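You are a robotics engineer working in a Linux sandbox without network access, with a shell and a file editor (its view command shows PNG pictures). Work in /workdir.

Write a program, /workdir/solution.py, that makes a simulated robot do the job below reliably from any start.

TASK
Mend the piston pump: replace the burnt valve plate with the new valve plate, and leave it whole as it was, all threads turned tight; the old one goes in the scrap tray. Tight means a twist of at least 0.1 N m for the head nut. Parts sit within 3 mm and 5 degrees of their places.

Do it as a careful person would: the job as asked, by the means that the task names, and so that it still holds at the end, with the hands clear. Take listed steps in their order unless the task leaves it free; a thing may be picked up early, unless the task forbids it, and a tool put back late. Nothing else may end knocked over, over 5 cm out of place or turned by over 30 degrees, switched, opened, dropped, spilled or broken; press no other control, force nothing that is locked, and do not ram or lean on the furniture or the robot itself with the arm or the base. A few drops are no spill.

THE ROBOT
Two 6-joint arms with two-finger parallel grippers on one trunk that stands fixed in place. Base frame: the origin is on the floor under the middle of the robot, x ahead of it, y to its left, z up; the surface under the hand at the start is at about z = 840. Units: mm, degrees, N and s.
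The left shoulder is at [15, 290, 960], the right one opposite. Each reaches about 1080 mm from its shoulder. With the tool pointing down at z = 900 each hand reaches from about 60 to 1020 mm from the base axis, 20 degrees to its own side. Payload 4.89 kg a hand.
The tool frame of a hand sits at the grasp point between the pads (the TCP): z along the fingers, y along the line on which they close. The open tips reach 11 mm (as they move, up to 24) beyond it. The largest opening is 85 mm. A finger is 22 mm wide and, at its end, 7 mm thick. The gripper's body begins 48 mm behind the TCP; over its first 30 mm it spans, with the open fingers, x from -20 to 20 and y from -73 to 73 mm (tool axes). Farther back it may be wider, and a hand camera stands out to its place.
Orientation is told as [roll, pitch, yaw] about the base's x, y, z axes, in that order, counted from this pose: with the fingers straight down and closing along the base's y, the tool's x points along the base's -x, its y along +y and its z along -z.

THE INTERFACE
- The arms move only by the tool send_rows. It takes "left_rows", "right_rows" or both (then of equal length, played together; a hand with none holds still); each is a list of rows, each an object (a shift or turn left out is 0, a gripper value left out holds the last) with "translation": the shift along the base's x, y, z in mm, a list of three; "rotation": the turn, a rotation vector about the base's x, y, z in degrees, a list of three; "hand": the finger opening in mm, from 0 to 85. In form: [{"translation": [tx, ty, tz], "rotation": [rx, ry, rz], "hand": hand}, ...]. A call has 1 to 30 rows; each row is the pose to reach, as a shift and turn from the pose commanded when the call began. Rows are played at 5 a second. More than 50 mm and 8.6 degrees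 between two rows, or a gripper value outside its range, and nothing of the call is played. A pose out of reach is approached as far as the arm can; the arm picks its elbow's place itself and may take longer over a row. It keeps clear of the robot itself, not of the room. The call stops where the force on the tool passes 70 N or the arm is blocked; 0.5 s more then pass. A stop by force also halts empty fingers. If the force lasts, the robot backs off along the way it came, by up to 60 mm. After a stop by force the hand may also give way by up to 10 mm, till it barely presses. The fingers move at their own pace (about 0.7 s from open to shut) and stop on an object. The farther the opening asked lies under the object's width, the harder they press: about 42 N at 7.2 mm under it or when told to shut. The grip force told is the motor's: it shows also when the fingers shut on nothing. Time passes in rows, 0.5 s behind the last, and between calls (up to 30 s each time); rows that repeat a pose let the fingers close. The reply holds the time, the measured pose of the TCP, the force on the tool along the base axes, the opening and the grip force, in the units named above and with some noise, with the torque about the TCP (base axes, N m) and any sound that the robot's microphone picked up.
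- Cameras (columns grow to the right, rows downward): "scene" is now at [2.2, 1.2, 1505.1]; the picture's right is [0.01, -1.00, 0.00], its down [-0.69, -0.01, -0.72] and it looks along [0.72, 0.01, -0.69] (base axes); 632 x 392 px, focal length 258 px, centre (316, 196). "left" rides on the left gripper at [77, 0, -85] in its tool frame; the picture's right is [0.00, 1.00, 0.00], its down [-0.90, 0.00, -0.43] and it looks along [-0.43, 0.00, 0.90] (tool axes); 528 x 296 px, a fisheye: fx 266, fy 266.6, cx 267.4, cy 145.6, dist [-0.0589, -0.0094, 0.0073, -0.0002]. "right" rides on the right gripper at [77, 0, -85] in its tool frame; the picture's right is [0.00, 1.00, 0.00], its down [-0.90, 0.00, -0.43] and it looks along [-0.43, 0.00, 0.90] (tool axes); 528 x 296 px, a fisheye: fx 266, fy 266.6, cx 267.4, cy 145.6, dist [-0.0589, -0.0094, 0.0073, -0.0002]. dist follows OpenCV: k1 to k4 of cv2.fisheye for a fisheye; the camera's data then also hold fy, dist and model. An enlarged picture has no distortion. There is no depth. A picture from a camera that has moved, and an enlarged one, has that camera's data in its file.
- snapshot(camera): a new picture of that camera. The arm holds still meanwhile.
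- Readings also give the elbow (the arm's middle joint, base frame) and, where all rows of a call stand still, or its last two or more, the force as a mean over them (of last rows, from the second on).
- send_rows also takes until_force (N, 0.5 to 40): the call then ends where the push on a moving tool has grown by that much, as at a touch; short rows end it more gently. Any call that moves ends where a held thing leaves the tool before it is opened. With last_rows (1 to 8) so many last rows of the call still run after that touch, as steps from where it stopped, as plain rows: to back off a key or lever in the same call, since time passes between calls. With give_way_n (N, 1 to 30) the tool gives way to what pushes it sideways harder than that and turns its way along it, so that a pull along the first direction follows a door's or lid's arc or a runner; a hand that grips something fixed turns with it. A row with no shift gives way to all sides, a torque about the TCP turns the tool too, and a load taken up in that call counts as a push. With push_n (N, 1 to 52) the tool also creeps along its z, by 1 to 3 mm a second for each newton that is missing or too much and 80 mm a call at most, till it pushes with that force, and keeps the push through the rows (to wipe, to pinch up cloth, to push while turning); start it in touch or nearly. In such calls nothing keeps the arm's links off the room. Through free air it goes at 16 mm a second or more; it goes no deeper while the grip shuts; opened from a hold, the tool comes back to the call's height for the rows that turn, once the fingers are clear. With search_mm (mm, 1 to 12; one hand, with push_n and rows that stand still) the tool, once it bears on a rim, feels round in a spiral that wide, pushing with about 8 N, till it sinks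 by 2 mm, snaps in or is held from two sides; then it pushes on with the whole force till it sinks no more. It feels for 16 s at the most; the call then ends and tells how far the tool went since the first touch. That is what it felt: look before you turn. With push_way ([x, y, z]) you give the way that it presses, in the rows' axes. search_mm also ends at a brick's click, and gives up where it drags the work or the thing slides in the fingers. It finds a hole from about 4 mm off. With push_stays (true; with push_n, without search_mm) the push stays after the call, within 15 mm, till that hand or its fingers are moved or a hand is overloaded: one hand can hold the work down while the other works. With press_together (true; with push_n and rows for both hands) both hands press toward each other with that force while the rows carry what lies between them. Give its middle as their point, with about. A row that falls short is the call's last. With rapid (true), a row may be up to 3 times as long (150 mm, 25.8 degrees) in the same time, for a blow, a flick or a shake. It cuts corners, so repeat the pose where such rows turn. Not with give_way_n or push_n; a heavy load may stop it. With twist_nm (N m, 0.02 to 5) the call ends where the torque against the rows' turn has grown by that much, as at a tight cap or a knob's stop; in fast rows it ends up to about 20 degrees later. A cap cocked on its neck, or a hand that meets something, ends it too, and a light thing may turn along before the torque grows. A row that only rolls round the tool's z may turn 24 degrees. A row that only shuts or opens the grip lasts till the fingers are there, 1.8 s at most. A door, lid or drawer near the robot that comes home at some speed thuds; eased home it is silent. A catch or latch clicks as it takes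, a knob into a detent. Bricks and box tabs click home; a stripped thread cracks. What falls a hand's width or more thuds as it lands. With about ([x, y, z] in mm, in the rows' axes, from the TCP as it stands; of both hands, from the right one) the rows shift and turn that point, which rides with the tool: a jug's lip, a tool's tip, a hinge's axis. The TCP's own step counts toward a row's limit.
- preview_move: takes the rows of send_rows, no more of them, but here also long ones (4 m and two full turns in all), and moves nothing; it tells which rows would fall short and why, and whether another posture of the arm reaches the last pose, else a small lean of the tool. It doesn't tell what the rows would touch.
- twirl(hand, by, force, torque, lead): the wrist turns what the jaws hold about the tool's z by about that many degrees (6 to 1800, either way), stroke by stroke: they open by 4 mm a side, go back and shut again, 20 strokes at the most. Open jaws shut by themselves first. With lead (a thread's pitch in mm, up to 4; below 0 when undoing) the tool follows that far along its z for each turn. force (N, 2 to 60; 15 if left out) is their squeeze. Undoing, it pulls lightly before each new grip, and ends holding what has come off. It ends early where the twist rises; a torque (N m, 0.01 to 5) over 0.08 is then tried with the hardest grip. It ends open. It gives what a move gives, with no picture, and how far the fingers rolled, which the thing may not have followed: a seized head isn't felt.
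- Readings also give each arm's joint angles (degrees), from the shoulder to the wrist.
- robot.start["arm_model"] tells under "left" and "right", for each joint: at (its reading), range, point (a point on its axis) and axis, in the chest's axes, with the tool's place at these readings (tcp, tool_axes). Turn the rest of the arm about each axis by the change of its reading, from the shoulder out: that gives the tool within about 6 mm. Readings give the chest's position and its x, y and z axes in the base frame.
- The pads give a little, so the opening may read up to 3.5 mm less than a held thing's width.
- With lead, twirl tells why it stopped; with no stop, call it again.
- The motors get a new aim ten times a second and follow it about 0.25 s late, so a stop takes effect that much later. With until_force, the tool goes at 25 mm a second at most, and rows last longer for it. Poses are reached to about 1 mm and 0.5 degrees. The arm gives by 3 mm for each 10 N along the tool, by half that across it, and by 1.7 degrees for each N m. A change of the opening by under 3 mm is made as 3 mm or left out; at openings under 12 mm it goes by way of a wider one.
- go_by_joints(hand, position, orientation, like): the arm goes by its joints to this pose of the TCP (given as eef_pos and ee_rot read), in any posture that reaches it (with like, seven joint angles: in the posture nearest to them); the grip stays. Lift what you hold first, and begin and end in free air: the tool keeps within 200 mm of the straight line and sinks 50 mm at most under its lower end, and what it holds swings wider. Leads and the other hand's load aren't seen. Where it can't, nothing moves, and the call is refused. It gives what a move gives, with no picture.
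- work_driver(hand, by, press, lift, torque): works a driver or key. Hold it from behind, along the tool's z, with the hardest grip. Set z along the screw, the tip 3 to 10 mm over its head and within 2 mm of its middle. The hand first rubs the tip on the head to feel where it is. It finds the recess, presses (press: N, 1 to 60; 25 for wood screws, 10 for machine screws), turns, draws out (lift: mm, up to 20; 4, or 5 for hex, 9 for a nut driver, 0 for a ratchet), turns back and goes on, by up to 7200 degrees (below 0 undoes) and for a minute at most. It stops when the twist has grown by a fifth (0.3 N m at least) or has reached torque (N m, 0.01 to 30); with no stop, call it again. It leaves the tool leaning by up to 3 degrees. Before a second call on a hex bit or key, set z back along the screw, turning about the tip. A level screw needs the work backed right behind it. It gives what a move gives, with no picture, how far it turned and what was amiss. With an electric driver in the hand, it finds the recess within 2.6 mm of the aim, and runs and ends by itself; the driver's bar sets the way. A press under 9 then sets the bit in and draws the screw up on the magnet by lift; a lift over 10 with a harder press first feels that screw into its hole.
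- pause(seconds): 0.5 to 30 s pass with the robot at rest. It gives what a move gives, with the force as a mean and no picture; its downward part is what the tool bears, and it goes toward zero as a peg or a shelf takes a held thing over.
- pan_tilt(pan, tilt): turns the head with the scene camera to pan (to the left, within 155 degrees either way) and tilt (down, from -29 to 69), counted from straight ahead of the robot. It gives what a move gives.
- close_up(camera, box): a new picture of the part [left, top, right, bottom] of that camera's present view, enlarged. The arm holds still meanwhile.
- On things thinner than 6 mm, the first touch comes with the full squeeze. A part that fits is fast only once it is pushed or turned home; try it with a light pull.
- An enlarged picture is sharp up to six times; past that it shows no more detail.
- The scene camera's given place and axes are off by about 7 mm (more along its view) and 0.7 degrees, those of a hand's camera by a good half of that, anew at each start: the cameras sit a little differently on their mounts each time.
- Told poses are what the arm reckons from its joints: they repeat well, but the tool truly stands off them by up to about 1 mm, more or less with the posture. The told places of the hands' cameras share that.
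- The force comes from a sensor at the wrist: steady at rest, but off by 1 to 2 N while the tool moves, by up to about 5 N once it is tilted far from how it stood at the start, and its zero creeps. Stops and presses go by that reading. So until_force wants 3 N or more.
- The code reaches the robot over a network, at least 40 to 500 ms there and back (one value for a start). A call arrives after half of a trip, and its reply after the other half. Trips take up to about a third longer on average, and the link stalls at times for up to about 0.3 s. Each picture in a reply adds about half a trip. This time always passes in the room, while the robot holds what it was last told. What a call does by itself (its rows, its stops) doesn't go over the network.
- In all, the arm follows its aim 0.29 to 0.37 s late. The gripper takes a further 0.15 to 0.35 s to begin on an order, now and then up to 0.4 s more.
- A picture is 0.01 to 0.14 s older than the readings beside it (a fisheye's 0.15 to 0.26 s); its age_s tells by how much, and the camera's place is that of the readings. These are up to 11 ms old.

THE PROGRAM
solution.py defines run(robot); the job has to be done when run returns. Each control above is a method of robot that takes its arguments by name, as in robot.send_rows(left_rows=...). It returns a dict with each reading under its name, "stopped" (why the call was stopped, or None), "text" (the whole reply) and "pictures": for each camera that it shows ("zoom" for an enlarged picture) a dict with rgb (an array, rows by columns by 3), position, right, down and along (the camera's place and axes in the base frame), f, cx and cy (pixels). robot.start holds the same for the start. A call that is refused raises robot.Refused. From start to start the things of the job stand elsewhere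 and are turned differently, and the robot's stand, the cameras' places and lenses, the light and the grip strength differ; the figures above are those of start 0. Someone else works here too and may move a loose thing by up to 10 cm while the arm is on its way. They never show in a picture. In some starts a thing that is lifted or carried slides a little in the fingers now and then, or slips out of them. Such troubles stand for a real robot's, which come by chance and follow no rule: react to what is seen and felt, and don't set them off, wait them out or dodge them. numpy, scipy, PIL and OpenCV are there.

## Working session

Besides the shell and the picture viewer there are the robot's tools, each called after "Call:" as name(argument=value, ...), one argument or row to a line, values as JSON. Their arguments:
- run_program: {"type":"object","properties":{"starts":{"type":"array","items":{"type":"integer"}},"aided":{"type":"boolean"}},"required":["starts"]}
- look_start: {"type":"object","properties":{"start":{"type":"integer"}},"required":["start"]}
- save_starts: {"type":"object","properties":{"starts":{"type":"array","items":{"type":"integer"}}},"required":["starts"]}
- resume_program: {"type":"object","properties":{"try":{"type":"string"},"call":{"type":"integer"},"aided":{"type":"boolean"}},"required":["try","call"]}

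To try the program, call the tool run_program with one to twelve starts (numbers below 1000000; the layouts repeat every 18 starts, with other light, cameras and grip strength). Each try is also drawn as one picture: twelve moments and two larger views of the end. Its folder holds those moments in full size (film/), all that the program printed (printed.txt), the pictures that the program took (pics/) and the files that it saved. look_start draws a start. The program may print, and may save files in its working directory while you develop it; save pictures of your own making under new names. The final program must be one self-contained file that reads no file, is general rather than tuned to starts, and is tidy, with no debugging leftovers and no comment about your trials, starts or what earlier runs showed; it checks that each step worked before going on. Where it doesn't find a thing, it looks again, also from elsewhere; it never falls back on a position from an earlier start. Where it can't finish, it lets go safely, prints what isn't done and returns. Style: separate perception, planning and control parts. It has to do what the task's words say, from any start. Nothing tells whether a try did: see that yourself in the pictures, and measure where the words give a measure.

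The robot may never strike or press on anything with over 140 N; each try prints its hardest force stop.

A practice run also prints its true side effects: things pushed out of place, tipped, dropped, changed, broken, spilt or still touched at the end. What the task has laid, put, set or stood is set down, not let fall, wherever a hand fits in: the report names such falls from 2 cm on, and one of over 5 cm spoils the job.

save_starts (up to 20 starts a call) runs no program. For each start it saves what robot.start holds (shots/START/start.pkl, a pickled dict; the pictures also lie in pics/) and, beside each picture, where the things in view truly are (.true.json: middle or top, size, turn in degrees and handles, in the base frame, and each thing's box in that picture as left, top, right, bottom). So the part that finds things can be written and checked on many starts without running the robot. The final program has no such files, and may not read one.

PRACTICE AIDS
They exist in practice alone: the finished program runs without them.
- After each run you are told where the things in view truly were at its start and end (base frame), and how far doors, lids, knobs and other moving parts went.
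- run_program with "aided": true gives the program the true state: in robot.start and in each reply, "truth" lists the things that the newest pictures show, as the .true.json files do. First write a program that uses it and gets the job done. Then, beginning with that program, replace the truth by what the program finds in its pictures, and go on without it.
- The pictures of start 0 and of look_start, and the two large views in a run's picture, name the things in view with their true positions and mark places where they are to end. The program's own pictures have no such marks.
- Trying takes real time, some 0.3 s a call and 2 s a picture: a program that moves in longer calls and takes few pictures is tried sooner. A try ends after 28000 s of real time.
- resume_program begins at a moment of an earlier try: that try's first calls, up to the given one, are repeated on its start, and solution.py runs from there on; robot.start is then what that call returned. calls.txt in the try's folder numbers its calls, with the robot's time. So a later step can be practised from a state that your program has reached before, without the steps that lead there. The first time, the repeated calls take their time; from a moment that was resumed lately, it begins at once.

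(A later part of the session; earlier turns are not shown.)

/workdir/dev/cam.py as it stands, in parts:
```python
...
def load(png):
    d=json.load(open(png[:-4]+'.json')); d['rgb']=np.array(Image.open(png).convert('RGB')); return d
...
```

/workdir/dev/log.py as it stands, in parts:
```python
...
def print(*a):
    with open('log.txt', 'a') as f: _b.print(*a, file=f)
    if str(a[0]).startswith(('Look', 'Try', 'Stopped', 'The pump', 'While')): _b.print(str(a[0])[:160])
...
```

```bash
cd /workdir && ls runs/055_start554 runs/055_start554/pics | tail -30; cat src/b_perception.py
```

```text
148_zoom.json
148_zoom.png
149_zoom.json
149_zoom.png
150_zoom.json
150_zoom.png
152_left.json
152_left.png
153_zoom.json
153_zoom.png
154_zoom.json
154_zoom.png
155_zoom.json
155_zoom.png
156_zoom.json
156_zoom.png
158_left.json
158_left.png
159_zoom.json
159_zoom.png
160_zoom.json
160_zoom.png
161_zoom.json
161_zoom.png
164_left.json
164_left.png
166_left.json
166_left.png
167_zoom.json
167_zoom.png
# ======================================================================================
# Perception: from pictures to places
# ======================================================================================

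NO_FIX = np.zeros(7)


class View:
    """A picture with its camera. `fix` corrects the mount: shift, turn and focal length."""

    def __init__(self, picture, fix=NO_FIX):
        self.picture = picture
        left, _, right = np.linalg.svd(np.array([picture[k] for k in ("right", "down", "along")]).T)
        axes = left @ right
        self.origin = np.asarray(picture["position"], float) + axes @ fix[:3]
        self.axes = axes @ Rotation.from_rotvec(fix[3:6], degrees=True).as_matrix()
        self.focal = (1 + fix[6]) * np.array([picture["f"], picture.get("fy", picture["f"])])
        self.centre = np.array([picture["cx"], picture["cy"]])

    def seen_from(self, place):
        """The same view in the frame of a part at that pose."""
        local, turn = copy(self), rotation(place)
        local.origin, local.axes = (self.origin - place[:3]) @ turn, turn.T @ self.axes
        return local

    def project(self, points):
        local = (np.asarray(points, float) - self.origin) @ self.axes
        flat = local[..., :2] / np.maximum(local[..., 2:], 1.0)
        if "dist" in self.picture:
            spread = np.linalg.norm(flat, axis=-1, keepdims=True) + 1e-12
            angle = np.arctan(spread)
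            flat = flat / spread * angle * np.polyval([*self.picture["dist"][::-1], 1], angle ** 2)
        return flat * self.focal + self.centre

    def on_plane(self, pixels, z):
        """Where the rays of an undistorted picture meet the level z."""
        rays = np.c_[(pixels - self.centre) / self.focal, np.ones(len(pixels))] @ self.axes.T
        return self.origin[:2] + rays[:, :2] * ((z - self.origin[2]) / rays[:, 2:])

    def colours(self, xy, z):
        """The colours seen at a 2-D array of points on the level z."""
        pixels = self.project(np.dstack([xy, np.full(xy.shape[:2], z)])).astype(np.float32)
        rgb = np.asarray(self.picture["rgb"], np.float32)
        return cv2.remap(rgb, pixels[..., 0], pixels[..., 1], cv2.INTER_LINEAR)


class Chart:
    """A square of the level z as if seen from straight above; columns are x, rows are y."""

    def __init__(self, view, centre, half, z, cell):
        steps = np.arange(-half, half + cell / 2, cell)
        self.cell = cell
        self.xy = np.dstack(np.meshgrid(centre[0] + steps, centre[1] + steps))
        self.rgb = view.colours(self.xy, z)

    def sample(self, layer, xy):
        cells = ((xy - self.xy[0, 0]) / self.cell).reshape(len(xy), -1, 2).astype(np.float32)
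        found = cv2.remap(layer.astype(np.float32), cells[..., 0], cells[..., 1], cv2.INTER_LINEAR)
        return found.reshape(xy.shape[:-1])

    def tinted(self, tint):
        """Mask of the cells that have one of the bench's colours, in light or shade."""
        red, green, blue = cv2.split(cv2.GaussianBlur(self.rgb, (0, 0), 0.8) + 3)
        if tint == "green":
            return (green > 1.3 * red) & (green > 1.07 * blue)
        if tint == "red":
            return (red > 1.7 * green) & (red > 1.7 * blue)
        if tint == "blue":
            return (blue > 1.6 * red) & (blue > 1.15 * green)
        return (red > 1.22 * blue) & (green > 1.1 * blue) & (red > 0.98 * green) & (red < 1.6 * green)

    def blobs(self, mask):
        """The connected pieces of a mask, the largest first."""
        count, labels, stats, _ = cv2.connectedComponentsWithStats(mask.astype(np.uint8))
        order = sorted(range(1, count), key=lambda i: -stats[i, cv2.CC_STAT_AREA])
        return [labels == i for i in order[:40]]

    def room(self, mask):
        """For each cell, the distance to the nearest cell outside the mask."""
        return self.cell * cv2.distanceTransform(mask.astype(np.uint8), cv2.DIST_L2, 5)

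    def roundness(self, radius):
        """For each cell, how much of a circle round it is lined by edges (up to 1)."""
        smooth = cv2.GaussianBlur(np.log(self.rgb + 25), (0, 0), 1.2)
        along_x = cv2.Sobel(smooth, cv2.CV_32F, 1, 0) / 8
        along_y = cv2.Sobel(smooth, cv2.CV_32F, 0, 1) / 8
        strength = (along_x ** 2 + along_y ** 2).sum(2) + 0.04 ** 2
        doubled = (along_x ** 2 - along_y ** 2).sum(2), 2 * (along_x * along_y).sum(2)
        size = int(radius / self.cell) + 3
        rows, columns = np.mgrid[-size:size + 1, -size:size + 1]
        ring = np.exp(-(np.hypot(rows, columns) - radius / self.cell) ** 2)
        ring, twice = ring / ring.sum(), 2 * np.arctan2(rows, columns)
        return sum(cv2.filter2D(layer / strength, -1, ring * wave(twice), borderType=cv2.BORDER_CONSTANT)
                   for layer, wave in zip(doubled, (np.cos, np.sin)))


def morphed(mask, how, size):
    return cv2.morphologyEx(mask.astype(np.uint8), how, np.ones((size, size))) > 0


def beside_square(xy, centre, angle, side):
    return np.abs(turned(xy - centre, -angle)).max(-1) - side / 2


def in_square(xy, centre, angle, side):
    return beside_square(xy, centre, angle, side) < 0


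def find_pump(view):
    """Rough place of the pump in a scene picture: the square blue base on the green mat."""
    chart = Chart(view, (700, 0), 900, BENCH + 8, 5.0)
    blue, green = (chart.tinted(tint).astype(np.float32) for tint in ("blue", "green"))
    steps = chart.cell * np.arange(-32, 33)
    window = np.dstack(np.meshgrid(steps, steps))

    def share(layer, area):
        return cv2.filter2D(layer, -1, area / area.sum(), borderType=cv2.BORDER_CONSTANT)

    score = np.zeros(blue.shape)
    for angle in range(0, 90, 9):
        base = in_square(window, 0, angle, BASE_SIDE)
        margin = in_square(window, 0, angle, BASE_SIDE + 50) & ~base
        score = np.maximum(score, np.minimum(share(blue - green, base), share(green - blue, margin)))
    if score.max() < 0.08:
        return None
    best = chart.xy.reshape(-1, 2)[score.argmax()]
    return chart.xy[(score > 0.85 * score.max()) & (distance(chart.xy, best) < 60)].mean(0)


def find_tray(view, near, within):
    """Middle and angle of the red tray, and whether all of it is in view."""
    chart = Chart(view, near, within + TRAY_SIDE, BENCH + TRAY_RIM - 8, 3.0)
    for piece in chart.blobs(chart.tinted("red"))[:1]:
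        if piece.sum() * chart.cell ** 2 > 0.1 * TRAY_SIDE ** 2:
            middle, size, angle = cv2.minAreaRect(chart.xy[piece].astype(np.float32))
            return np.array(middle), angle, bool(np.abs(np.array(size) - TRAY_SIDE).max() < 16)
    return None


def bare_bench(view, near):
    """A chart of the bench with the masks of bare mat and of bare mat or wood."""
    chart = Chart(view, near, 640, BENCH, 5.0)
    red, _, blue = cv2.split(chart.rgb)
    mat, wood, pale = chart.tinted("green") & (chart.rgb.max(2) > 20), chart.tinted("wood"), False
    if wood.any():
        wood &= red - blue > 0.45 * np.percentile((red - blue)[wood], 90)       # warm light tints the floor too
        pale = (chart.rgb > 0.87 * np.median(chart.rgb[wood], 0)).all(2) & (red > 1.03 * blue)
    bare = morphed(mat | wood, cv2.MORPH_CLOSE, 4)
    specks = morphed(bare | pale, cv2.MORPH_CLOSE, 5) & ((chart.rgb.min(2) > 235) | (chart.room(~mat) < 12))
    glare = chart.room(bare | pale | specks) > 30       # paper is pale too, but has print close by
    return chart, morphed(mat, cv2.MORPH_OPEN, 3), bare | glare


def find_discs(view, kind, near, foot, within, count=1):
    """The likeliest middles of a round part near a place, as (likeness, place)."""
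    _, _, z, radius = kind.circles[0]
    chart = Chart(view, near, within + radius + 8, foot + z, 1.0 if within < 60 else 1.5)
    score = chart.roundness(radius) * (distance(chart.xy, near) <= within)
    found = []
    while len(found) < count and score.max() > 0.22:
        found.append((score.max(), chart.xy.reshape(-1, 2)[score.argmax()]))
        score = score * (distance(chart.xy, found[-1][1]) > radius)
    return found


def find_fallen(view, kind, near, bench, within, possible):
    """Rough poses of a round part, on the bench or on something else, that are `possible`; the likeliest first."""
    found = [(score - rise / 1000, pose(xy, bench + rise, 0)) for rise in np.arange(2, PUMP_TOP + 6, 13)
             for score, xy in find_discs(view, kind, near, bench + rise, within, count=4)]
    spots, sights = [], []
    for _, spot in sorted(found, key=lambda item: -item[0]):
        sight = view.project(kind.rim(spot))
        if possible(spot) and all(distance(sight, other) > 12 for other in sights):
            spots.append(spot)
            sights.append(sight)
    return spots


def head_angle(view, xy, foot):
    """The head's angle, from its red and blue caps."""
    chart = Chart(view, xy, 30, foot + HEAD.height, 0.5)
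    red, _, blue = cv2.split(chart.rgb + 10)
    redness = cv2.blur((red - blue) / (red + blue), (15, 15))
    angles = np.arange(360.0)
    arms = CAP_OFFSET * heading(angles + 90)
    score = np.minimum(chart.sample(redness, xy - arms), -chart.sample(redness, xy + arms))
    if score.max() < 0.06:
        return None
    return bearing(heading(angles[score > 0.7 * score.max()]).sum(0))


def plate_angle(view, xy, foot):
    """A valve plate's angle, from the uneven ring of its holes."""
    _, _, z, radius = HOLES[0]
    chart = Chart(view, xy, 56, foot + z, 0.5)
    holes = cv2.dilate(chart.roundness(radius), np.ones((3, 3)))
    angles = np.arange(0.0, 360.0, 0.5)
    score = np.mean([chart.sample(holes, xy + STUD_CIRCLE * heading(angles + a)) for a in STUD_ANGLES], 0)
    best = angles[score.argmax()]
    rival = score[np.abs(wrap(angles - best)) > 20].max()
    return best if score.max() > max(0.3, rival + 0.06) else None


def spoke_count(radius):
    return 90 if radius > 20 else 24


def edge_pixels(view, kind, place, span):
    """For each circle of a part at that pose: the pixels of the edges near it."""
    view, found = view.seen_from(place), []
    for x, y, z, radius in kind.circles:
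        reach = min(span, radius / 2)
        offsets = np.arange(-reach - 0.4, reach + 0.45, 0.1)
        spokes = heading(np.linspace(0, 360, spoke_count(radius), endpoint=False))
        xy = (x, y) + spokes[:, None] * (radius + offsets)[:, None]
        colours = cv2.GaussianBlur(view.colours(xy, z), (9, 1), 2.0)
        change = np.linalg.norm(colours[:, 8:] - colours[:, :-8], axis=2)
        edges = xy[np.arange(len(xy)), change.argmax(1) + 4][change.max(1) > 10]
        found.append(view.project(np.c_[edges, np.full(len(edges), z)]))
    return found


def edge_errors(view, kind, place, pixels):
    """How far each edge lies from its circle, circle by circle."""
    view = view.seen_from(place)
    return [distance(view.on_plane(edges, z), (x, y)) - radius
            for (x, y, z, radius), edges in zip(kind.circles, pixels)]


def support(view, kind, place, slack=0.6):
    """For each circle of a part at that pose: the share of it along which an edge is seen."""
    errors = edge_errors(view, kind, place, edge_pixels(view, kind, place, 0.9 + slack))
    return np.array([(np.abs(own) < slack).sum() / spoke_count(circle[3]) for own, circle in zip(errors, kind.circles)])


def measure_disc(view, kind, guess, within, slack=0.6, askew=False):
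    """Pose of a head, plate or baffle near a guess, in an enlarged picture, or None.

    Unless it may lie askew, it is taken to have the guessed level and lean.
    """
    def errors(change):
        return np.concatenate([*edge_errors(view, kind, place + change @ freedom, pixels), change / 100])

    local, freedom = view.seen_from(guess), np.eye(6 if askew else 4, 6)
    found = find_discs(local, kind, (0, 0), 0, within)
    if not found:
        return None
    xy = found[0][1]
    angle = 0 if kind is BAFFLE else (head_angle if kind is HEAD else plate_angle)(local, xy, 0)
    if angle is None:
        return None
    place = guess + np.r_[rotation(guess) @ [*xy, 0], angle, 0, 0]
    for span in (2.5 + slack, 1.5 + slack, 0.9 + slack):
        pixels = edge_pixels(view, kind, place, span)
        if len(pixels[0]) < 30:
            return None
        place = place + least_squares(errors, np.zeros(len(freedom)), loss="cauchy", f_scale=slack / 2).x @ freedom
    shares, sight = support(view, kind, place, slack), kind.rim(place) - view.origin
    if askew:
        return place if shares.mean() > 0.6 else None
    if shares[0] < 0.4 or abs(place[2] - guess[2]) > 12 * slack:
        return None
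    return place + np.r_[sight * (guess[2] - place[2]) / sight[2], 0, 0, 0]


def measure_fallen(view, kind, guess, within):
    """As measure_disc, for a part that may lie askew or a little higher or lower than guessed."""
    def likeness(one):
        found = find_discs(view.seen_from(one), kind, (0, 0), 0, within)
        return found[0][0] - 0.004 * np.hypot(*one[4:]) if found else 0

    leans = (-18, -9, 0, 9, 18)
    guesses = [guess + (0, 0, rise, 0, *lean) for rise in (-8, 0, 8) for lean in product(leans, leans)]
    places = (measure_disc(view, kind, one, within, askew=True) for one in sorted(guesses, key=likeness)[:-5:-1])
    return next((place for place in places if place is not None), None)


def calibrate(pictures, places, foot, known=None):
    """A hand camera's mount and the head's pose, from views all round the head.

    With the head's pose known, one view will do. Returns fix, pose and how far the views disagree.
    """
    places = [at_height(own, foot) for own in places]
    place = pose(np.mean(places, 0), foot, bearing(heading(np.array(places)[:, 3]).sum(0))) if known is None else known
    fix, freedom = NO_FIX, np.eye(6)[[0, 1, 3] if known is None else []]

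    def errors(values):
        rows = [edge_errors(View(picture, values[:7]), HEAD, place + values[7:] @ freedom, edges)
                for picture, edges in zip(pictures, pixels)]
        doubts = values[:7] / [10, 10, 10, 1, 1, 1, 0.002]
        return np.concatenate([*(circle for row in rows for circle in row), doubts])

    for span in (4.0, 2.0, 1.5):
        pixels = [edge_pixels(View(picture, fix), HEAD, own, span) for picture, own in zip(pictures, places)]
        solved = least_squares(errors, np.r_[fix, np.zeros(len(freedom))], loss="soft_l1", f_scale=span / 10).x
        fix, place = solved[:7], place + solved[7:] @ freedom
        places = [place] * len(pictures)
    checks = [measure_disc(View(picture, fix), HEAD, place, 6) for picture in pictures]
    return fix, place, np.median([np.inf if own is None else distance(own, place) for own in checks])


def blackness(chart):
    """Two layers from -1 to 1: where a small thing is black, and where it is black or gleams grey."""
    def closed(layer, span):
        smooth = cv2.GaussianBlur(layer, (0, 0), span / 35 / chart.cell)
        return cv2.morphologyEx(smooth, cv2.MORPH_CLOSE, np.ones((int(span / chart.cell),) * 2))

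    rgb = cv2.GaussianBlur(chart.rgb, (0, 0), 0.2 / chart.cell) + 1
    level = rgb.max(2)
    ground, tint = closed(level, 35), level[..., None] - rgb
    untinted = closed((8 + rgb[..., 0] - 0.85 * level) / 5, 4)      # shadows on mat and base keep their tint
    black = np.minimum((0.45 - level / ground) / 0.12, untinted)
    faded = (0.55 * closed(tint, 35) / ground[..., None] - tint / level[..., None]).max(2)
    grey = np.min([(faded - 0.06) / 0.06, (0.32 - tint.max(2) / level) / 0.06, (170 - level) / 20], 0)
    return np.clip([black, np.maximum(black, grey)], -1, 1)


def find_nuts(view, near, foot, within):
    """Rough places of the nut-sized black spots near a place, the nearest first."""
    chart = Chart(view, near, within + 30, foot + NUT.height / 2, 1.0)
    black, dark = blackness(chart) > 0
    pieces = chart.blobs(morphed(dark, cv2.MORPH_OPEN, 5))
    spots = [chart.xy[piece] for piece in pieces if 130 < piece.sum() < 620 and black[piece].mean() > 0.4]
    places = [spot.mean(0) for spot in spots if distance(spot, spot.mean(0)).max() < 20]
    return sorted((xy for xy in places if distance(xy, near) <= within), key=lambda xy: distance(xy, near))


def nut_solids(kind, angle):
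    """Corners of a nut's flange and hexagon, from the point of the surface under its middle."""
    flange, hexagon = NUT.radius * heading(np.arange(0, 360, 15)), 7.5 * heading(np.arange(0, 360, 60))
    turn = Rotation.from_euler("yz", [kind.tipped, angle], degrees=True)
    solids = [turn.apply(np.vstack([np.c_[ring, np.full(len(ring), z - NUT.height / 2)] for z in levels]))
              for ring, levels in ((flange, (0, 2.5)), (hexagon, (2.5, NUT.height)))]
    return [corners - [0, 0, np.vstack(solids)[:, 2].min()] for corners in solids]


def measure_nut(view, near, level):
    """Posture and pose of a nut from its outline, or None."""
    chart = Chart(view, near, 26, level + NUT.height / 2, 0.2)
    black = blackness(chart)[1]

    def outline(kind, place):
        drawn = np.zeros(black.shape, np.uint8)
        for corners in nut_solids(kind, place[2]):
            xy = view.on_plane(view.project(corners + [*place[:2], level]), level + NUT.height / 2)
            cells = np.round(16 * (xy - chart.xy[0, 0]) / chart.cell).astype(np.int32)
            cv2.fillConvexPoly(drawn, cv2.convexHull(cells), 255, cv2.LINE_AA, 4)
        return drawn / 255

    def refine(kind, angle):
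        start = np.r_[near, angle]
        simplex = start + np.vstack([np.zeros(3), np.diag([1.5, 1.5, kind.grip_step / 12 + 7])])
        result = minimize(lambda place: -(outline(kind, place) * black).sum(), start, method="Nelder-Mead",
                          options={"initial_simplex": simplex, "xatol": 0.05, "fatol": 5})
        return result.fun, kind, result.x

    fits = [refine(kind, angle) for kind in NUTS for angle in np.linspace(0, kind.grip_step, 5)[1:]]
    _, kind, place = min(fits, key=lambda fit: fit[0])
    inside = outline(kind, place) > 0.5
    dark = (black > 0) & (chart.room(~inside) < 4)
    return (kind, pose(place, level, place[2])) if (inside & dark).sum() > 0.8 * (inside | dark).sum() else None


def measure_part(view, kind, guess, within, askew):
    """Posture and pose of any part near a guess, in an enlarged picture, or None."""
    if kind in NUTS:
        spots = find_nuts(view, guess[:2], guess[2], within)
        return next(filter(None, (measure_nut(view, xy, guess[2]) for xy in spots)), None)
    place = (measure_fallen if askew else measure_disc)(view, kind, guess, within)
    return None if place is None else (kind, place)
```

```bash
cd /workdir && awk '/DROP/{c++} c>=1' runs/055_start552/log.txt | grep -v "find_nuts" | tail -60 | cut -c1-220
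```

```text
105 237.9 r move<travel<go 8 [415.2, -405.2, 1070.4] [0.0, 0.1, -8.4] F [-0.6, 0.5, -0.5] Tz -0.01 w 85.0 0   real 371
106 239.4 r move<pick<bring_near 4 [415.6, -405.2, 934.7] [-0.1, 0.1, -8.4] F [-0.7, -0.3, 0.0] Tz 0.0 w 85.0 0   real 372
107 close_up close_up<measure<pick {'camera': 'right', 'box': [221, 93, 309, 181]} real 373
    measure_nut [[413.33, -405.35], 839.2] -> ['K180', [411.29, -404.94, 839.2, 28.3, 0.0, 0.0]] 0.4s
108 241.4 r move<pick<bring_near 4 [415.2, -405.2, 1070.1] [-0.1, 0.0, -8.4] F [-1.3, -0.4, -0.6] Tz 0.0 w 85.0 0   real 375
Trying again: the head nut could not be picked up.
109 243.5 r move<travel<go 4 [412.0, -405.1, 1074.3] [-0.1, 0.0, -31.8] F [-0.3, -0.5, -0.4] Tz 0.0 w 85.0 0   real 378
110 245.1 r move<pick<bring_near 4 [411.0, -405.2, 937.8] [-0.1, 0.2, -31.8] F [-0.1, -0.4, -0.5] Tz 0.02 w 85.0 0   real 379
111 close_up close_up<measure<pick {'camera': 'right', 'box': [220, 92, 308, 180]} real 380
    measure_nut [[412.93, -404.81], 839.2] -> None 0.3s
112 247.1 r move<pick<bring_near 4 [411.4, -405.2, 1074.6] [-0.1, 0.0, -31.8] F [-0.6, 0.3, -0.6] Tz -0.01 w 85.0 0   real 382
113 248.6 r move<travel<go 4 [402.2, -401.1, 1077.7] [-0.1, 0.0, -20.0] F [0.2, -0.2, -0.6] Tz 0.0 w 85.0 0   real 383
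114 snapshot snapshot<search<pick {'camera': 'right'} real 384
115 close_up close_up<measure<search {'camera': 'right', 'box': [225, 58, 305, 138]} real 385
    measure_nut [[411.97, -403.73], 839.2] -> ['K94', [413.14, -403.71, 839.2, 441.4, 0.0, 0.0]] 0.3s
116 251.8 r move<travel<go 7 [413.8, -403.3, 1070.7] [-0.1, 0.1, -8.6] F [-1.0, -0.3, -0.9] Tz 0.01 w 85.0 0   real 388
117 253.3 r move<pick<bring_near 4 [413.6, -403.7, 934.7] [0.1, 0.0, -8.6] F [-0.7, 0.4, 0.0] Tz 0.0 w 85.0 0   real 390
118 close_up close_up<measure<pick {'camera': 'right', 'box': [220, 93, 308, 181]} real 391
    measure_nut [[413.19, -404.37], 839.2] -> ['K180', [411.12, -403.92, 839.2, 30.3, 0.0, 0.0]] 0.4s
119 255.3 r move<pick<bring_near 4 [412.8, -403.4, 1070.7] [0.1, -0.2, -8.6] F [-0.3, 0.6, -0.6] Tz -0.02 w 85.0 0   real 393
120 257.5 r move<travel<go 4 [410.9, -404.7, 1073.7] [0.1, -0.1, -29.6] F [-0.3, -0.5, -0.1] Tz -0.01 w 85.0 0   real 395
121 259.0 r move<pick<bring_near 4 [411.1, -403.8, 938.0] [0.1, 0.0, -29.6] F [-0.7, 0.3, 0.1] Tz 0.01 w 85.0 0   real 397
122 close_up close_up<measure<pick {'camera': 'right', 'box': [219, 92, 307, 180]} real 398
    measure_nut [[413.07, -404.76], 839.2] -> None 0.3s
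123 261.0 r move<pick<bring_near 4 [410.8, -403.9, 1074.5] [0.1, -0.1, -29.6] F [-1.2, 0.2, -0.8] Tz -0.01 w 85.0 0   real 400
124 262.5 r move<travel<go 4 [402.3, -400.6, 1077.8] [0.1, -0.1, -19.9] F [-1.1, -0.3, -0.5] Tz -0.01 w 85.0 0   real 402
125 snapshot snapshot<search<pick {'camera': 'right'} real 402
126 close_up close_up<measure<search {'camera': 'right', 'box': [223, 58, 303, 138]} real 404
    measure_nut [[411.99, -403.79], 839.2] -> ['K94', [413.17, -403.81, 839.2, 81.61, 0.0, 0.0]] 0.3s
127 265.7 r move<travel<go 7 [413.2, -403.9, 1070.7] [0.1, 0.0, -8.4] F [-0.2, 0.3, -0.2] Tz -0.01 w 85.0 0   real 407
128 267.2 r move<pick<bring_near 4 [413.3, -404.1, 934.7] [0.1, 0.0, -8.4] F [-0.3, -0.1, -0.1] Tz 0.01 w 85.0 0   real 408
129 close_up close_up<measure<pick {'camera': 'right', 'box': [220, 93, 308, 181]} real 409
    measure_nut [[413.03, -404.51], 839.2] -> ['K180', [410.95, -404.05, 839.2, 82.34, 0.0, 0.0]] 0.3s
130 269.2 r move<pick<bring_near 4 [413.0, -403.8, 1070.8] [0.1, -0.1, -8.4] F [-0.8, 0.7, -0.4] Tz -0.01 w 85.0 0   real 411
131 271.4 r move<travel<go 5 [411.1, -403.6, 1073.5] [0.1, 0.0, -37.4] F [-0.9, -0.2, 0.1] Tz -0.01 w 85.0 0   real 413
132 273.0 r move<pick<bring_near 4 [410.9, -404.0, 938.4] [0.0, 0.1, -37.9] F [-1.0, 0.1, 0.4] Tz 0.01 w 85.0 0   real 414
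133 close_up close_up<measure<pick {'camera': 'right', 'box': [221, 93, 307, 179]} real 415
    measure_nut [[413.44, -404.66], 839.2] -> ['K94', [415.83, -404.68, 839.2, 80.98, 0.0, 0.0]] 0.3s
134 274.9 r move<pick<bring_near 4 [410.8, -403.7, 1074.2] [0.1, 0.0, -37.9] F [-0.9, -0.2, -0.8] Tz 0.0 w 85.0 0   real 417
135 277.7 r move<travel<go 8 [416.3, -404.8, 1070.6] [0.1, 0.1, -8.8] F [-0.3, -0.1, -0.3] Tz 0.01 w 85.0 0   real 420
136 279.2 r move<pick<bring_near 4 [415.6, -405.0, 934.6] [0.1, 0.1, -8.8] F [0.0, -0.1, -0.1] Tz 0.01 w 85.0 0   real 421
137 close_up close_up<measure<pick {'camera': 'right', 'box': [220, 94, 308, 182]} real 422
    measure_nut [[412.94, -404.59], 839.2] -> ['K180', [410.95, -404.26, 839.2, 29.47, 0.0, 0.0]] 0.2s
138 281.1 r move<pick<bring_near 4 [415.6, -404.6, 1070.2] [0.1, 0.0, -8.8] F [-0.6, 0.3, -0.4] Tz -0.01 w 85.0 0   real 424
139 283.3 r move<travel<go 4 [411.0, -404.1, 1074.0] [0.1, 0.1, -30.4] F [-0.4, -0.6, -0.9] Tz 0.0 w 85.0 0   real 426
140 284.8 r move<pick<bring_near 4 [410.8, -404.4, 938.3] [0.0, 0.2, -30.4] F [-0.6, 0.5, -0.3] Tz 0.02 w 85.0 0   real 428
141 close_up close_up<measure<pick {'camera': 'right', 'box': [220, 92, 307, 179]} real 429
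    measure_nut [[413.17, -404.61], 839.2] -> None 0.3s
142 286.8 r move<pick<bring_near 4 [410.7, -404.2, 1074.4] [-0.1, 0.1, -30.9] F [-0.4, 0.2, -0.8] Tz -0.01 w 85.0 0   real 431
143 288.3 r move<travel<go 4 [401.7, -401.1, 1078.1] [-0.1, 0.2, -19.7] F [-0.5, -0.5, -0.2] Tz 0.01 w 85.0 0   real 432
144 snapshot snapshot<search<pick {'camera': 'right'} real 432
145 close_up close_up<measure<search {'camera': 'right', 'box': [224, 59, 304, 139]} real 433
    measure_nut [[411.7, -404.0], 839.2] -> ['K94', [412.73, -404.03, 839.2, 81.37, 0.0, 0.0]] 0.3s
146 291.6 r move<travel<go 7 [412.9, -404.0, 1070.5] [0.0, -0.2, -8.6] F [-0.9, -0.5, -0.4] Tz 0.0 w 85.0 0   real 437
147 293.2 r move<pick<bring_near 4 [413.1, -404.2, 934.6] [-0.1, -0.2, -8.7] F [-0.7, 0.1, -0.4] Tz 0.02 w 85.0 0   real 438
148 close_up close_up<measure<pick {'camera': 'right', 'box': [220, 92, 308, 180]} real 439
    measure_nut [[412.72, -404.44], 839.2] -> ['K180', [410.72, -403.97, 839.2, 83.09, 0.0, 0.0]] 0.3s
149 295.1 r move<pick<bring_near 4 [412.2, -404.0, 1070.8] [-0.2, 0.0, -8.7] F [-0.7, -0.1, -0.8] Tz 0.0 w 85.0 0   real 441
Stopped: the head nut could not be picked up
150 298.4 r move<travel<rest 13 [360.1, -480.0, 1289.9] [-0.1, -0.1, -37.2] F [-0.7, 1.1, -0.3] Tz -0.01 w 85.0 0   real 444
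```

```bash
cd /workdir && ls runs/055_start552/pics | tail -24; python3 - <<'E'
from PIL import Image
import glob
def sheet(files,out,w=300):
    ims=[Image.open(f).convert('RGB') for f in files]
    ims=[i.resize((int(i.width*w/i.height),w)) for i in ims]
    S=Image.new('RGB',(sum(i.width for i in ims),w))
    x=0
    for i in ims: S.paste(i,(x,0));x+=i.width
    S.save(out)
z=sorted(glob.glob('runs/055_start552/pics/*zoom.png'))[-5:]
sheet(z,'/tmp/a.png')
sheet(['runs/055_start554/pics/166_left.png','runs/055_start554/pics/167_zoom.png'],'/tmp/b.png',450)
E
```

```text
143_zoom.json
143_zoom.png
147_zoom.json
147_zoom.png
151_zoom.json
151_zoom.png
154_right.json
154_right.png
155_zoom.json
155_zoom.png
159_zoom.json
159_zoom.png
163_zoom.json
163_zoom.png
167_zoom.json
167_zoom.png
172_zoom.json
172_zoom.png
175_right.json
175_right.png
176_zoom.json
176_zoom.png
179_zoom.json
179_zoom.png
```

View /tmp/a.png

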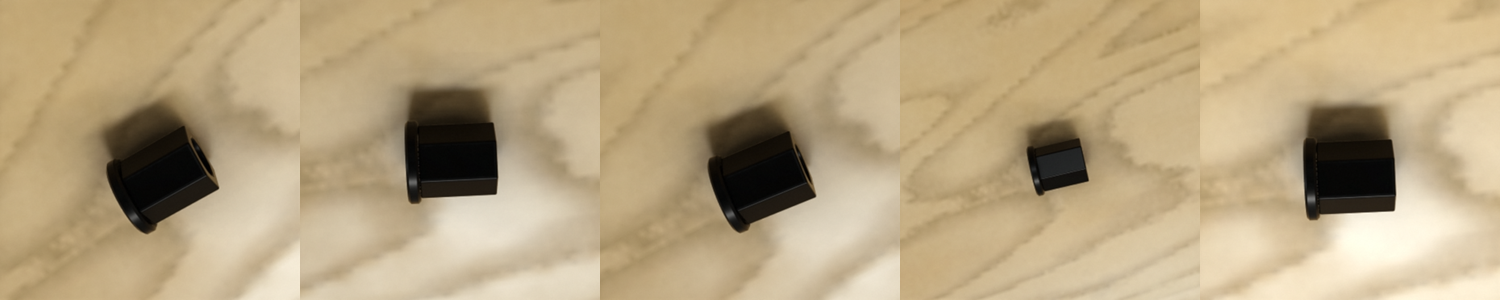

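View /tmp/b.png

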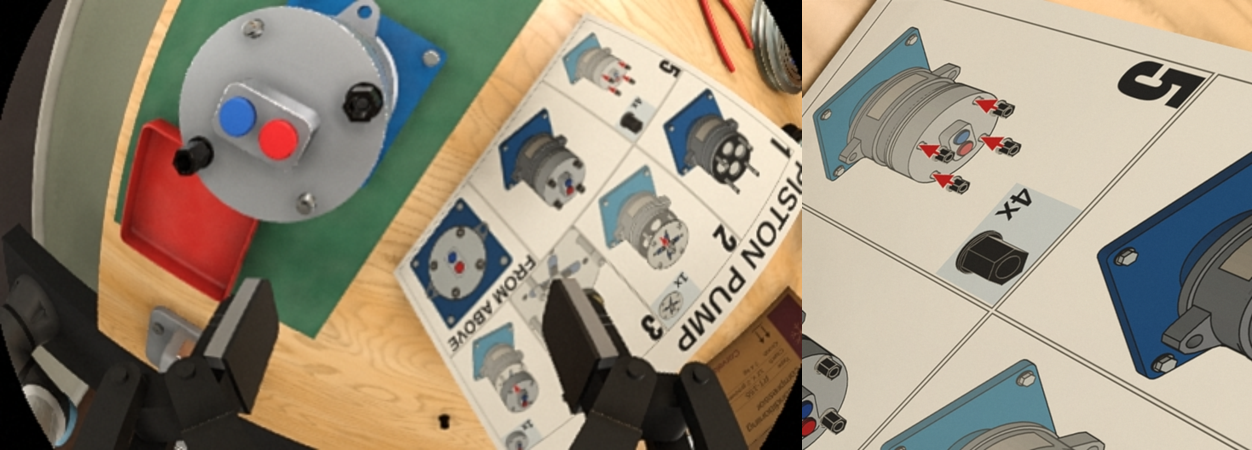

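```bash
cd /workdir && for s in 559 367 365 553; do echo "=== $s"; grep -n "DROP\|^Try\|^Stopp\|      T" runs/055_start$s/log.txt | cut -c1-200; ls runs/055_start$s | head -20 | tr '\n' ' '; done; grep -n -B8 -A3 "fell short" runs/055_start559/log.txt | cut -c1-220
```

```text
=== 559
47:      T ['head nut', [697.0, -34.0, 1015.0], 180.0, 0, [1006.0, 1024.0]]
48:      T ['head nut', [753.0, -34.0, 1015.0], 180.0, 0, [1006.0, 1024.0]]
49:      T ['head nut', [759.0, 28.0, 1015.0], 180.0, 0, [1006.0, 1024.0]]
50:      T ['head nut', [691.0, 28.0, 1015.0], 180.0, 0, [1006.0, 1024.0]]
57:      T ['head nut', [697.0, -34.0, 1015.0], 180.0, 0, [1006.0, 1024.0]]
58:      T ['head nut', [753.0, -34.0, 1015.0], 180.0, 0, [1006.0, 1024.0]]
59:      T ['head nut', [759.0, 28.0, 1015.0], 180.0, 0, [1006.0, 1024.0]]
60:      T ['head nut', [691.0, 28.0, 1015.0], 180.0, 0, [1006.0, 1024.0]]
68:      T ['head nut', [697.0, -34.0, 1015.0], 180.0, 0, [1006.0, 1024.0]]
69:      T ['head nut', [753.0, -34.0, 1015.0], 180.0, 0, [1006.0, 1024.0]]
70:      T ['head nut', [759.0, 28.0, 1015.0], 180.0, 0, [1006.0, 1024.0]]
71:      T ['head nut', [691.0, 28.0, 1015.0], 180.0, 0, [1006.0, 1024.0]]
77:      T ['head nut', [697.0, -34.0, 1015.0], 180.0, 0, [1006.0, 1024.0]]
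78:      T ['head nut', [753.0, -34.0, 1015.0], 180.0, 0, [1006.0, 1024.0]]
79:      T ['head nut', [759.0, 28.0, 1015.0], 180.0, 0, [1006.0, 1024.0]]
80:      T ['head nut', [691.0, 28.0, 1015.0], 180.0, 0, [1006.0, 1024.0]]
95:DROP [ 614. -140. 1125.   32.   34.  -55.]
154:Trying again: the hand fell short of its pose.
174:      T ['head nut', [697.0, -34.0, 1015.0], 180.0, 0, [1006.0, 1024.0]]
175:      T ['head nut', [753.0, -34.0, 1015.0], 180.0, 0, [1006.0, 1024.0]]
176:      T ['head nut', [385.0, -370.0, 849.0], -82.0, 0, [840.0, 858.0]]
177:      T ['head nut', [691.0, 28.0, 1015.0], 180.0, 0, [1006.0, 1024.0]]
192:DROP [ 472. -183. 1125.   34.   36.  -54.]
233:Stopped: the head nut not found
calls.txt film film.png log.txt pics printed.txt solution.py === 367
47:      T ['head nut', [697.0, -134.0, 1015.0], -180.0, 0, [1006.0, 1024.0]]
48:      T ['head nut', [753.0, -134.0, 1015.0], -180.0, 0, [1006.0, 1024.0]]
49:      T ['head nut', [759.0, -72.0, 1015.0], -180.0, 0, [1006.0, 1024.0]]
50:      T ['head nut', [691.0, -72.0, 1015.0], -180.0, 0, [1006.0, 1024.0]]
57:      T ['head nut', [697.0, -134.0, 1015.0], -180.0, 0, [1006.0, 1024.0]]
58:      T ['head nut', [753.0, -134.0, 1015.0], -180.0, 0, [1006.0, 1024.0]]
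59:      T ['head nut', [759.0, -72.0, 1015.0], -180.0, 0, [1006.0, 1024.0]]
60:      T ['head nut', [691.0, -72.0, 1015.0], -180.0, 0, [1006.0, 1024.0]]
68:      T ['head nut', [697.0, -134.0, 1015.0], -180.0, 0, [1006.0, 1024.0]]
69:      T ['head nut', [753.0, -134.0, 1015.0], -180.0, 0, [1006.0, 1024.0]]
70:      T ['head nut', [759.0, -72.0, 1015.0], -180.0, 0, [1006.0, 1024.0]]
71:      T ['head nut', [691.0, -72.0, 1015.0], -180.0, 0, [1006.0, 1024.0]]
77:      T ['head nut', [697.0, -134.0, 1015.0], -180.0, 0, [1006.0, 1024.0]]
78:      T ['head nut', [753.0, -134.0, 1015.0], -180.0, 0, [1006.0, 1024.0]]
79:      T ['head nut', [759.0, -72.0, 1015.0], -180.0, 0, [1006.0, 1024.0]]
80:      T ['head nut', [691.0, -72.0, 1015.0], -180.0, 0, [1006.0, 1024.0]]
95:DROP [ 628. -165. 1125.  -48.  -48.  -43.]
153:      T ['head nut', [697.0, -134.0, 1015.0], -180.0, 0, [1006.0, 1024.0]]
154:      T ['head nut', [753.0, -134.0, 1015.0], -180.0, 0, [1006.0, 1024.0]]
155:      T ['head nut', [456.0, -436.0, 849.0], 135.0, 0, [840.0, 858.0]]
156:      T ['head nut', [691.0, -72.0, 1015.0], -180.0, 0, [1006.0, 1024.0]]
171:DROP [ 621. -187. 1125.  103.   63.   15.]
203:      T ['head nut', [395.0, -455.0, 849.0], 75.0, 0, [840.0, 858.0]]
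204:      T ['head nut', [753.0, -134.0, 1015.0], -180.0, 0, [1006.0, 1024.0]]
205:      T ['head nut', [456.0, -436.0, 849.0], 135.0, 0, [840.0, 858.0]]
206:      T ['head nut', [691.0, -72.0, 1015.0], -180.0, 0, [1006.0, 1024.0]]
221:DROP [ 507. -229. 1125. -117.  -58.   29.]
267:Stopped: the head nut not found
calls.txt film film.png log.txt pics printed.txt solution.py === 365
47:      T ['head nut', [697.0, -134.0, 1015.0], 180.0, 0, [1006.0, 1024.0]]
48:      T ['head nut', [753.0, -134.0, 1015.0], 180.0, 0, [1006.0, 1024.0]]
49:      T ['head nut', [759.0, -72.0, 1015.0], 180.0, 0, [1006.0, 1024.0]]
50:      T ['head nut', [691.0, -72.0, 1015.0], 180.0, 0, [1006.0, 1024.0]]
57:      T ['head nut', [697.0, -134.0, 1015.0], 180.0, 0, [1006.0, 1024.0]]
58:      T ['head nut', [753.0, -134.0, 1015.0], 180.0, 0, [1006.0, 1024.0]]
59:      T ['head nut', [759.0, -72.0, 1015.0], 180.0, 0, [1006.0, 1024.0]]
60:      T ['head nut', [691.0, -72.0, 1015.0], 180.0, 0, [1006.0, 1024.0]]
68:      T ['head nut', [697.0, -134.0, 1015.0], 180.0, 0, [1006.0, 1024.0]]
69:      T ['head nut', [753.0, -134.0, 1015.0], 180.0, 0, [1006.0, 1024.0]]
70:      T ['head nut', [759.0, -72.0, 1015.0], 180.0, 0, [1006.0, 1024.0]]
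71:      T ['head nut', [691.0, -72.0, 1015.0], 180.0, 0, [1006.0, 1024.0]]
77:      T ['head nut', [697.0, -134.0, 1015.0], 180.0, 0, [1006.0, 1024.0]]
78:      T ['head nut', [753.0, -134.0, 1015.0], 180.0, 0, [1006.0, 1024.0]]
79:      T ['head nut', [759.0, -72.0, 1015.0], 180.0, 0, [1006.0, 1024.0]]
80:      T ['head nut', [691.0, -72.0, 1015.0], 180.0, 0, [1006.0, 1024.0]]
95:DROP [ 444. -201. 1125.  -64.  -58.  -29.]
216:      T ['head nut', [697.0, -134.0, 1015.0], 180.0, 0, [1006.0, 1024.0]]
217:      T ['head nut', [753.0, -134.0, 1015.0], 180.0, 0, [1006.0, 1024.0]]
218:      T ['head nut', [481.0, -400.0, 849.0], -105.0, 0, [840.0, 858.0]]
219:      T ['head nut', [691.0, -72.0, 1015.0], 180.0, 0, [1006.0, 1024.0]]
234:DROP [ 445. -263. 1125. -122.  -55.   35.]
289:      T ['head nut', [445.0, -210.0, 849.0], -105.0, 0, [840.0, 858.0]]
290:      T ['head nut', [753.0, -134.0, 1015.0], 180.0, 0, [1006.0, 1024.0]]
291:      T ['head nut', [481.0, -400.0, 849.0], -105.0, 0, [840.0, 858.0]]
292:      T ['head nut', [691.0, -72.0, 1015.0], 180.0, 0, [1006.0, 1024.0]]
307:DROP [ 625. -135. 1125.  -90.  -65.   -0.]
351:Stopped: the head nut not found
calls.txt film film.png log.txt pics printed.txt solution.py === 553
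47:      T ['head nut', [799.0, 186.0, 1015.0], -135.0, 0, [1006.0, 1024.0]]
48:      T ['head nut', [839.0, 226.0, 1015.0], -135.0, 0, [1006.0, 1024.0]]
49:      T ['head nut', [799.0, 274.0, 1015.0], -135.0, 0, [1006.0, 1024.0]]
50:      T ['head nut', [752.0, 226.0, 1015.0], -135.0, 0, [1006.0, 1024.0]]
57:      T ['head nut', [799.0, 186.0, 1015.0], -135.0, 0, [1006.0, 1024.0]]
58:      T ['head nut', [839.0, 226.0, 1015.0], -135.0, 0, [1006.0, 1024.0]]
59:      T ['head nut', [799.0, 274.0, 1015.0], -135.0, 0, [1006.0, 1024.0]]
60:      T ['head nut', [752.0, 226.0, 1015.0], -135.0, 0, [1006.0, 1024.0]]
63:      T ['head nut', [799.0, 186.0, 1015.0], -135.0, 0, [1006.0, 1024.0]]
64:      T ['head nut', [839.0, 226.0, 1015.0], -135.0, 0, [1006.0, 1024.0]]
65:      T ['head nut', [799.0, 274.0, 1015.0], -135.0, 0, [1006.0, 1024.0]]
66:      T ['head nut', [752.0, 226.0, 1015.0], -135.0, 0, [1006.0, 1024.0]]
72:      T ['head nut', [799.0, 186.0, 1015.0], -135.0, 0, [1006.0, 1024.0]]
73:      T ['head nut', [839.0, 226.0, 1015.0], -135.0, 0, [1006.0, 1024.0]]
74:      T ['head nut', [799.0, 274.0, 1015.0], -135.0, 0, [1006.0, 1024.0]]
75:      T ['head nut', [752.0, 226.0, 1015.0], -135.0, 0, [1006.0, 1024.0]]
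90:DROP [ 877.  154. 1125.  -79.  -64.  -12.]
113:Trying again: the head nut is out of reach.
114:Trying again: the head nut is out of reach.
115:Stopped: the head nut is out of reach
calls.txt film film.png log.txt pics printed.txt solution.py 146-    find_nuts [[525.18, -155.18], 839.3, 14] -> [[524.27, -154.81]] 0.0s
147-    measure_nut [[524.27, -154.81], 839.3] -> ['K94', [524.41, -154.99, 839.3, 245.63, 0.0, 0.0]] 0.3s
148-79 197.6 l feel<reach_down<pick 15 [517.8, -169.6, 866.8] [-0.4, 40.0, -114.3] F [0.0, 0.6, -2.3] Tz -0.02 w 32.0 0   real 325
149-80 199.1 l fingers<clasp<pick 1 [517.8, -169.6, 866.6] [-0.4, 40.0, -114.3] F [-0.1, 0.3, -2.2] Tz -0.02 w 13.3 21   real 326
150-81 200.4 l move<lift<pick 3 [517.9, -169.6, 891.6] [-0.4, 40.0, -114.3] F [0.7, 0.5, -3.7] Tz 0.02 w 13.3 21   real 329
151-82 203.3 l move<lift<pick 11 [550.6, -144.9, 1070.4] [-0.1, 39.9, -114.3] F [-0.1, 0.9, -2.5] Tz -0.05 w 13.3 21   real 335
152-83 205.8 l move<travel<go 30 [546.4, -142.2, 1076.0] [0.2, 35.0, -99.1] F [0.4, 0.4, -3.3] Tz 0.02 w 13.3 21   real 340
153-84 206.7 l move<travel<go 5 [546.6, -140.9, 1074.9] [0.3, 34.9, -98.1] F [-0.4, 0.0, -2.2] Tz -0.04 w 13.3 21   real 341
154:Trying again: the hand fell short of its pose.
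155-85 210.8 l move<travel<go 14 [526.4, -136.4, 1078.0] [0.1, -31.9, -142.9] F [-0.6, -1.8, 2.8] Tz -0.04 w 12.7 21   real 349
156-86 213.5 l move<lay<park 10 [510.2, -147.3, 909.7] [0.1, -31.9, -143.4] F [-0.2, -1.5, 2.8] Tz -0.06 w 12.7 21   real 354
157-87 216.6 l set_down<lay<park 16 [511.2, -147.7, 873.2] [0.1, -31.9, -143.4] F [-0.4, -1.2, 3.3] Tz -0.04 w 12.7 21 TOUCH  real 359
```

```bash
cd /workdir && cat > dev/sheet.py <<'E'
from PIL import Image, ImageDraw
import sys
def sheet(files,out,h=300,cols=3):
    ims=[Image.open(f).convert('RGB') for f in files]
    ims=[i.resize((int(i.width*h/i.height),h),Image.LANCZOS) for i in ims]
    w=max(i.width for i in ims);rows=(len(ims)+cols-1)//cols
    S=Image.new('RGB',(w*min(cols,len(ims)),h*rows))
    for k,(i,f) in enumerate(zip(ims,files)):
        ImageDraw.Draw(i).text((3,3),'/'.join(f.split('/')[-3::2]),fill=(255,255,0));S.paste(i,(k%cols*w,k//cols*h))
    S.save(out)
if __name__=='__main__': sheet(sys.argv[4:],sys.argv[1],int(sys.argv[2]),int(sys.argv[3]))
E
python3 dev/sheet.py /tmp/a.png 296 3 $(ls runs/055_start367/pics/*_left.png runs/055_start367/pics/*_right.png | sort | tail -6) $(ls runs/055_start365/pics/*_left.png runs/055_start365/pics/*_right.png | sort | tail -6)
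```

```text
(no output)
```

View /tmp/a.png

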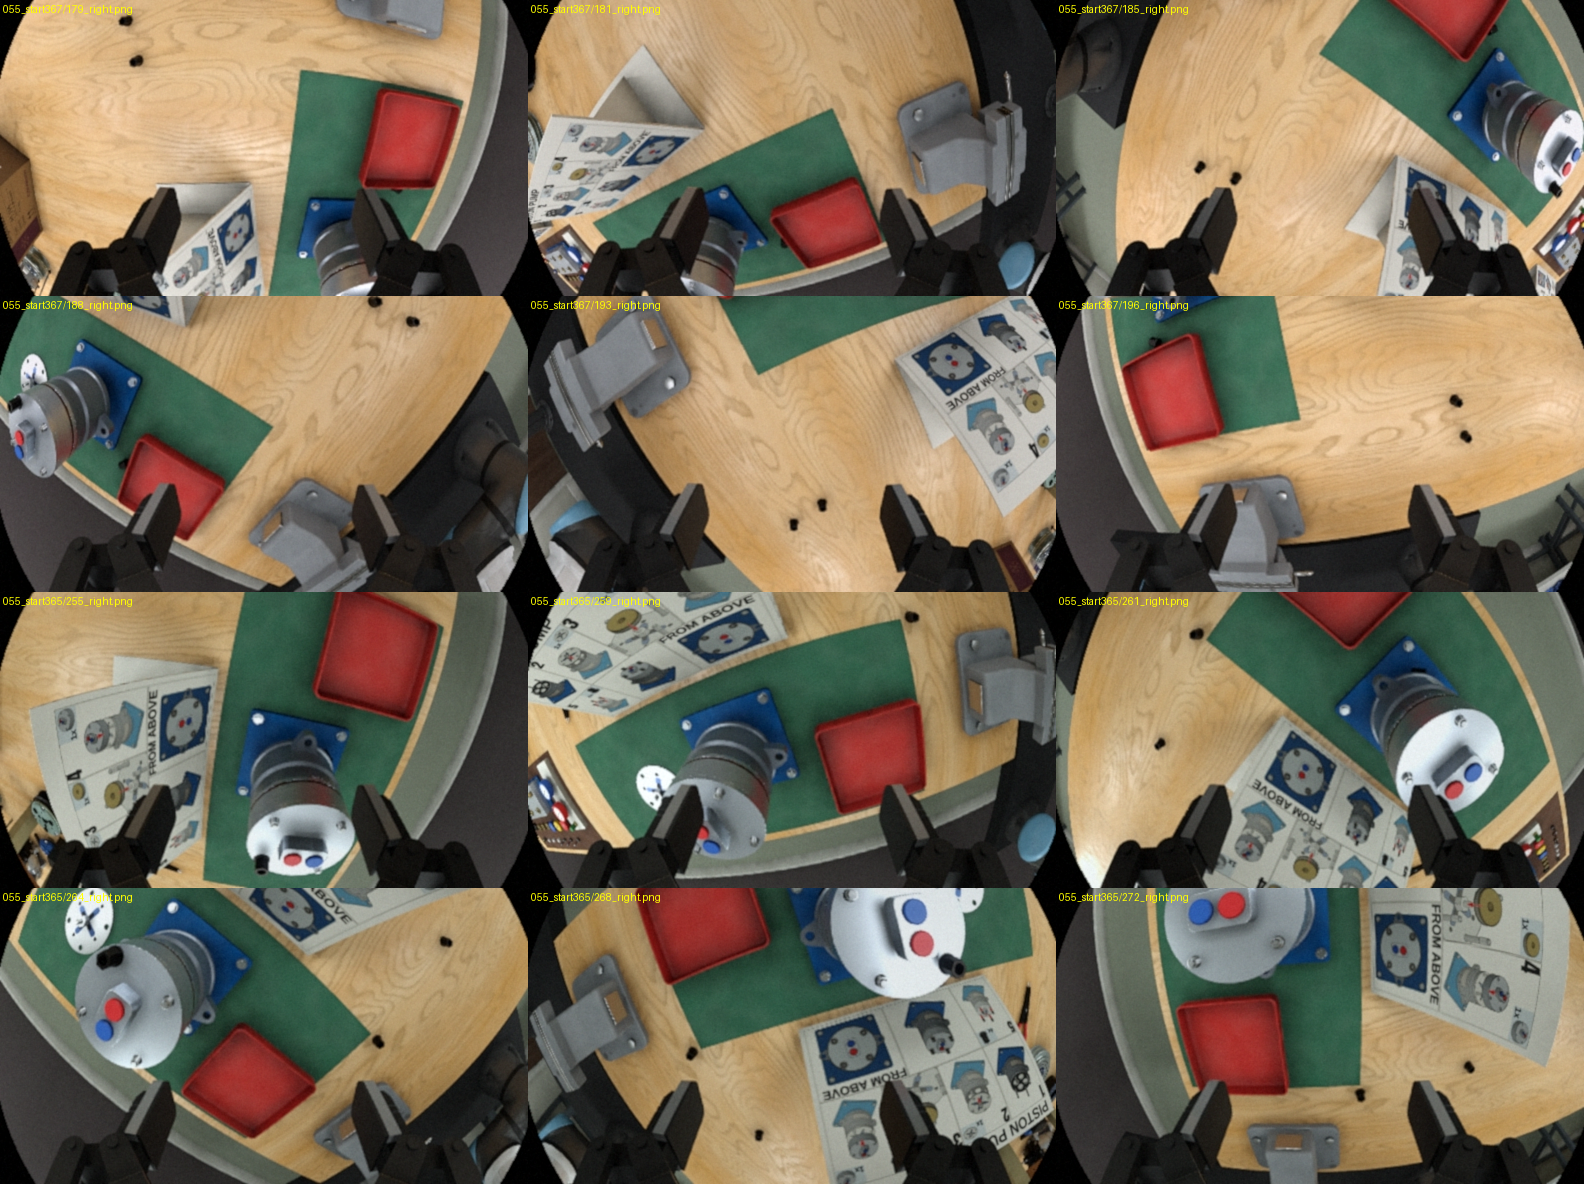

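```bash
cd /workdir && ls runs/055_start365/film runs/055_start553/film | head -40 | tr '\n' ' '; python3 - <<'E'
from PIL import Image
im=Image.open('runs/055_start365/film.png');print(im.size)
im2=Image.open('runs/055_start553/film.png')
w,h=im.size
S=Image.new('RGB',(w,2*(h-int(h*0.55))))
S.paste(im.crop((0,int(h*0.55),w,h)),(0,0));S.paste(im2.crop((0,int(h*0.55),w,h)),(0,h-int(h*0.55)));S.save('/tmp/a.png')
E
python3 -c "
import json
for t in json.load(open(__import__('glob').glob('/workdir/shots/1805/pics/*scene.true.json')[0])): print(t)
" | cut -c1-250
```

```text
runs/055_start365/film: 00_0s.png 01_20s.png 02_56s.png 03_85s.png 04_116s.png 05_149s.png 06_206s.png 07_257s.png 08_318s.png 09_407s.png 10_541s.png 11_654s.png  runs/055_start553/film: 00_0s.png 01_6s.png 02_19s.png 03_34s.png 04_48s.png 05_60s.png 06_68s.png 07_83s.png 08_99s.png 09_115s.png 10_130s.png 11_137s.png (1280, 1000)
time_s
things
```

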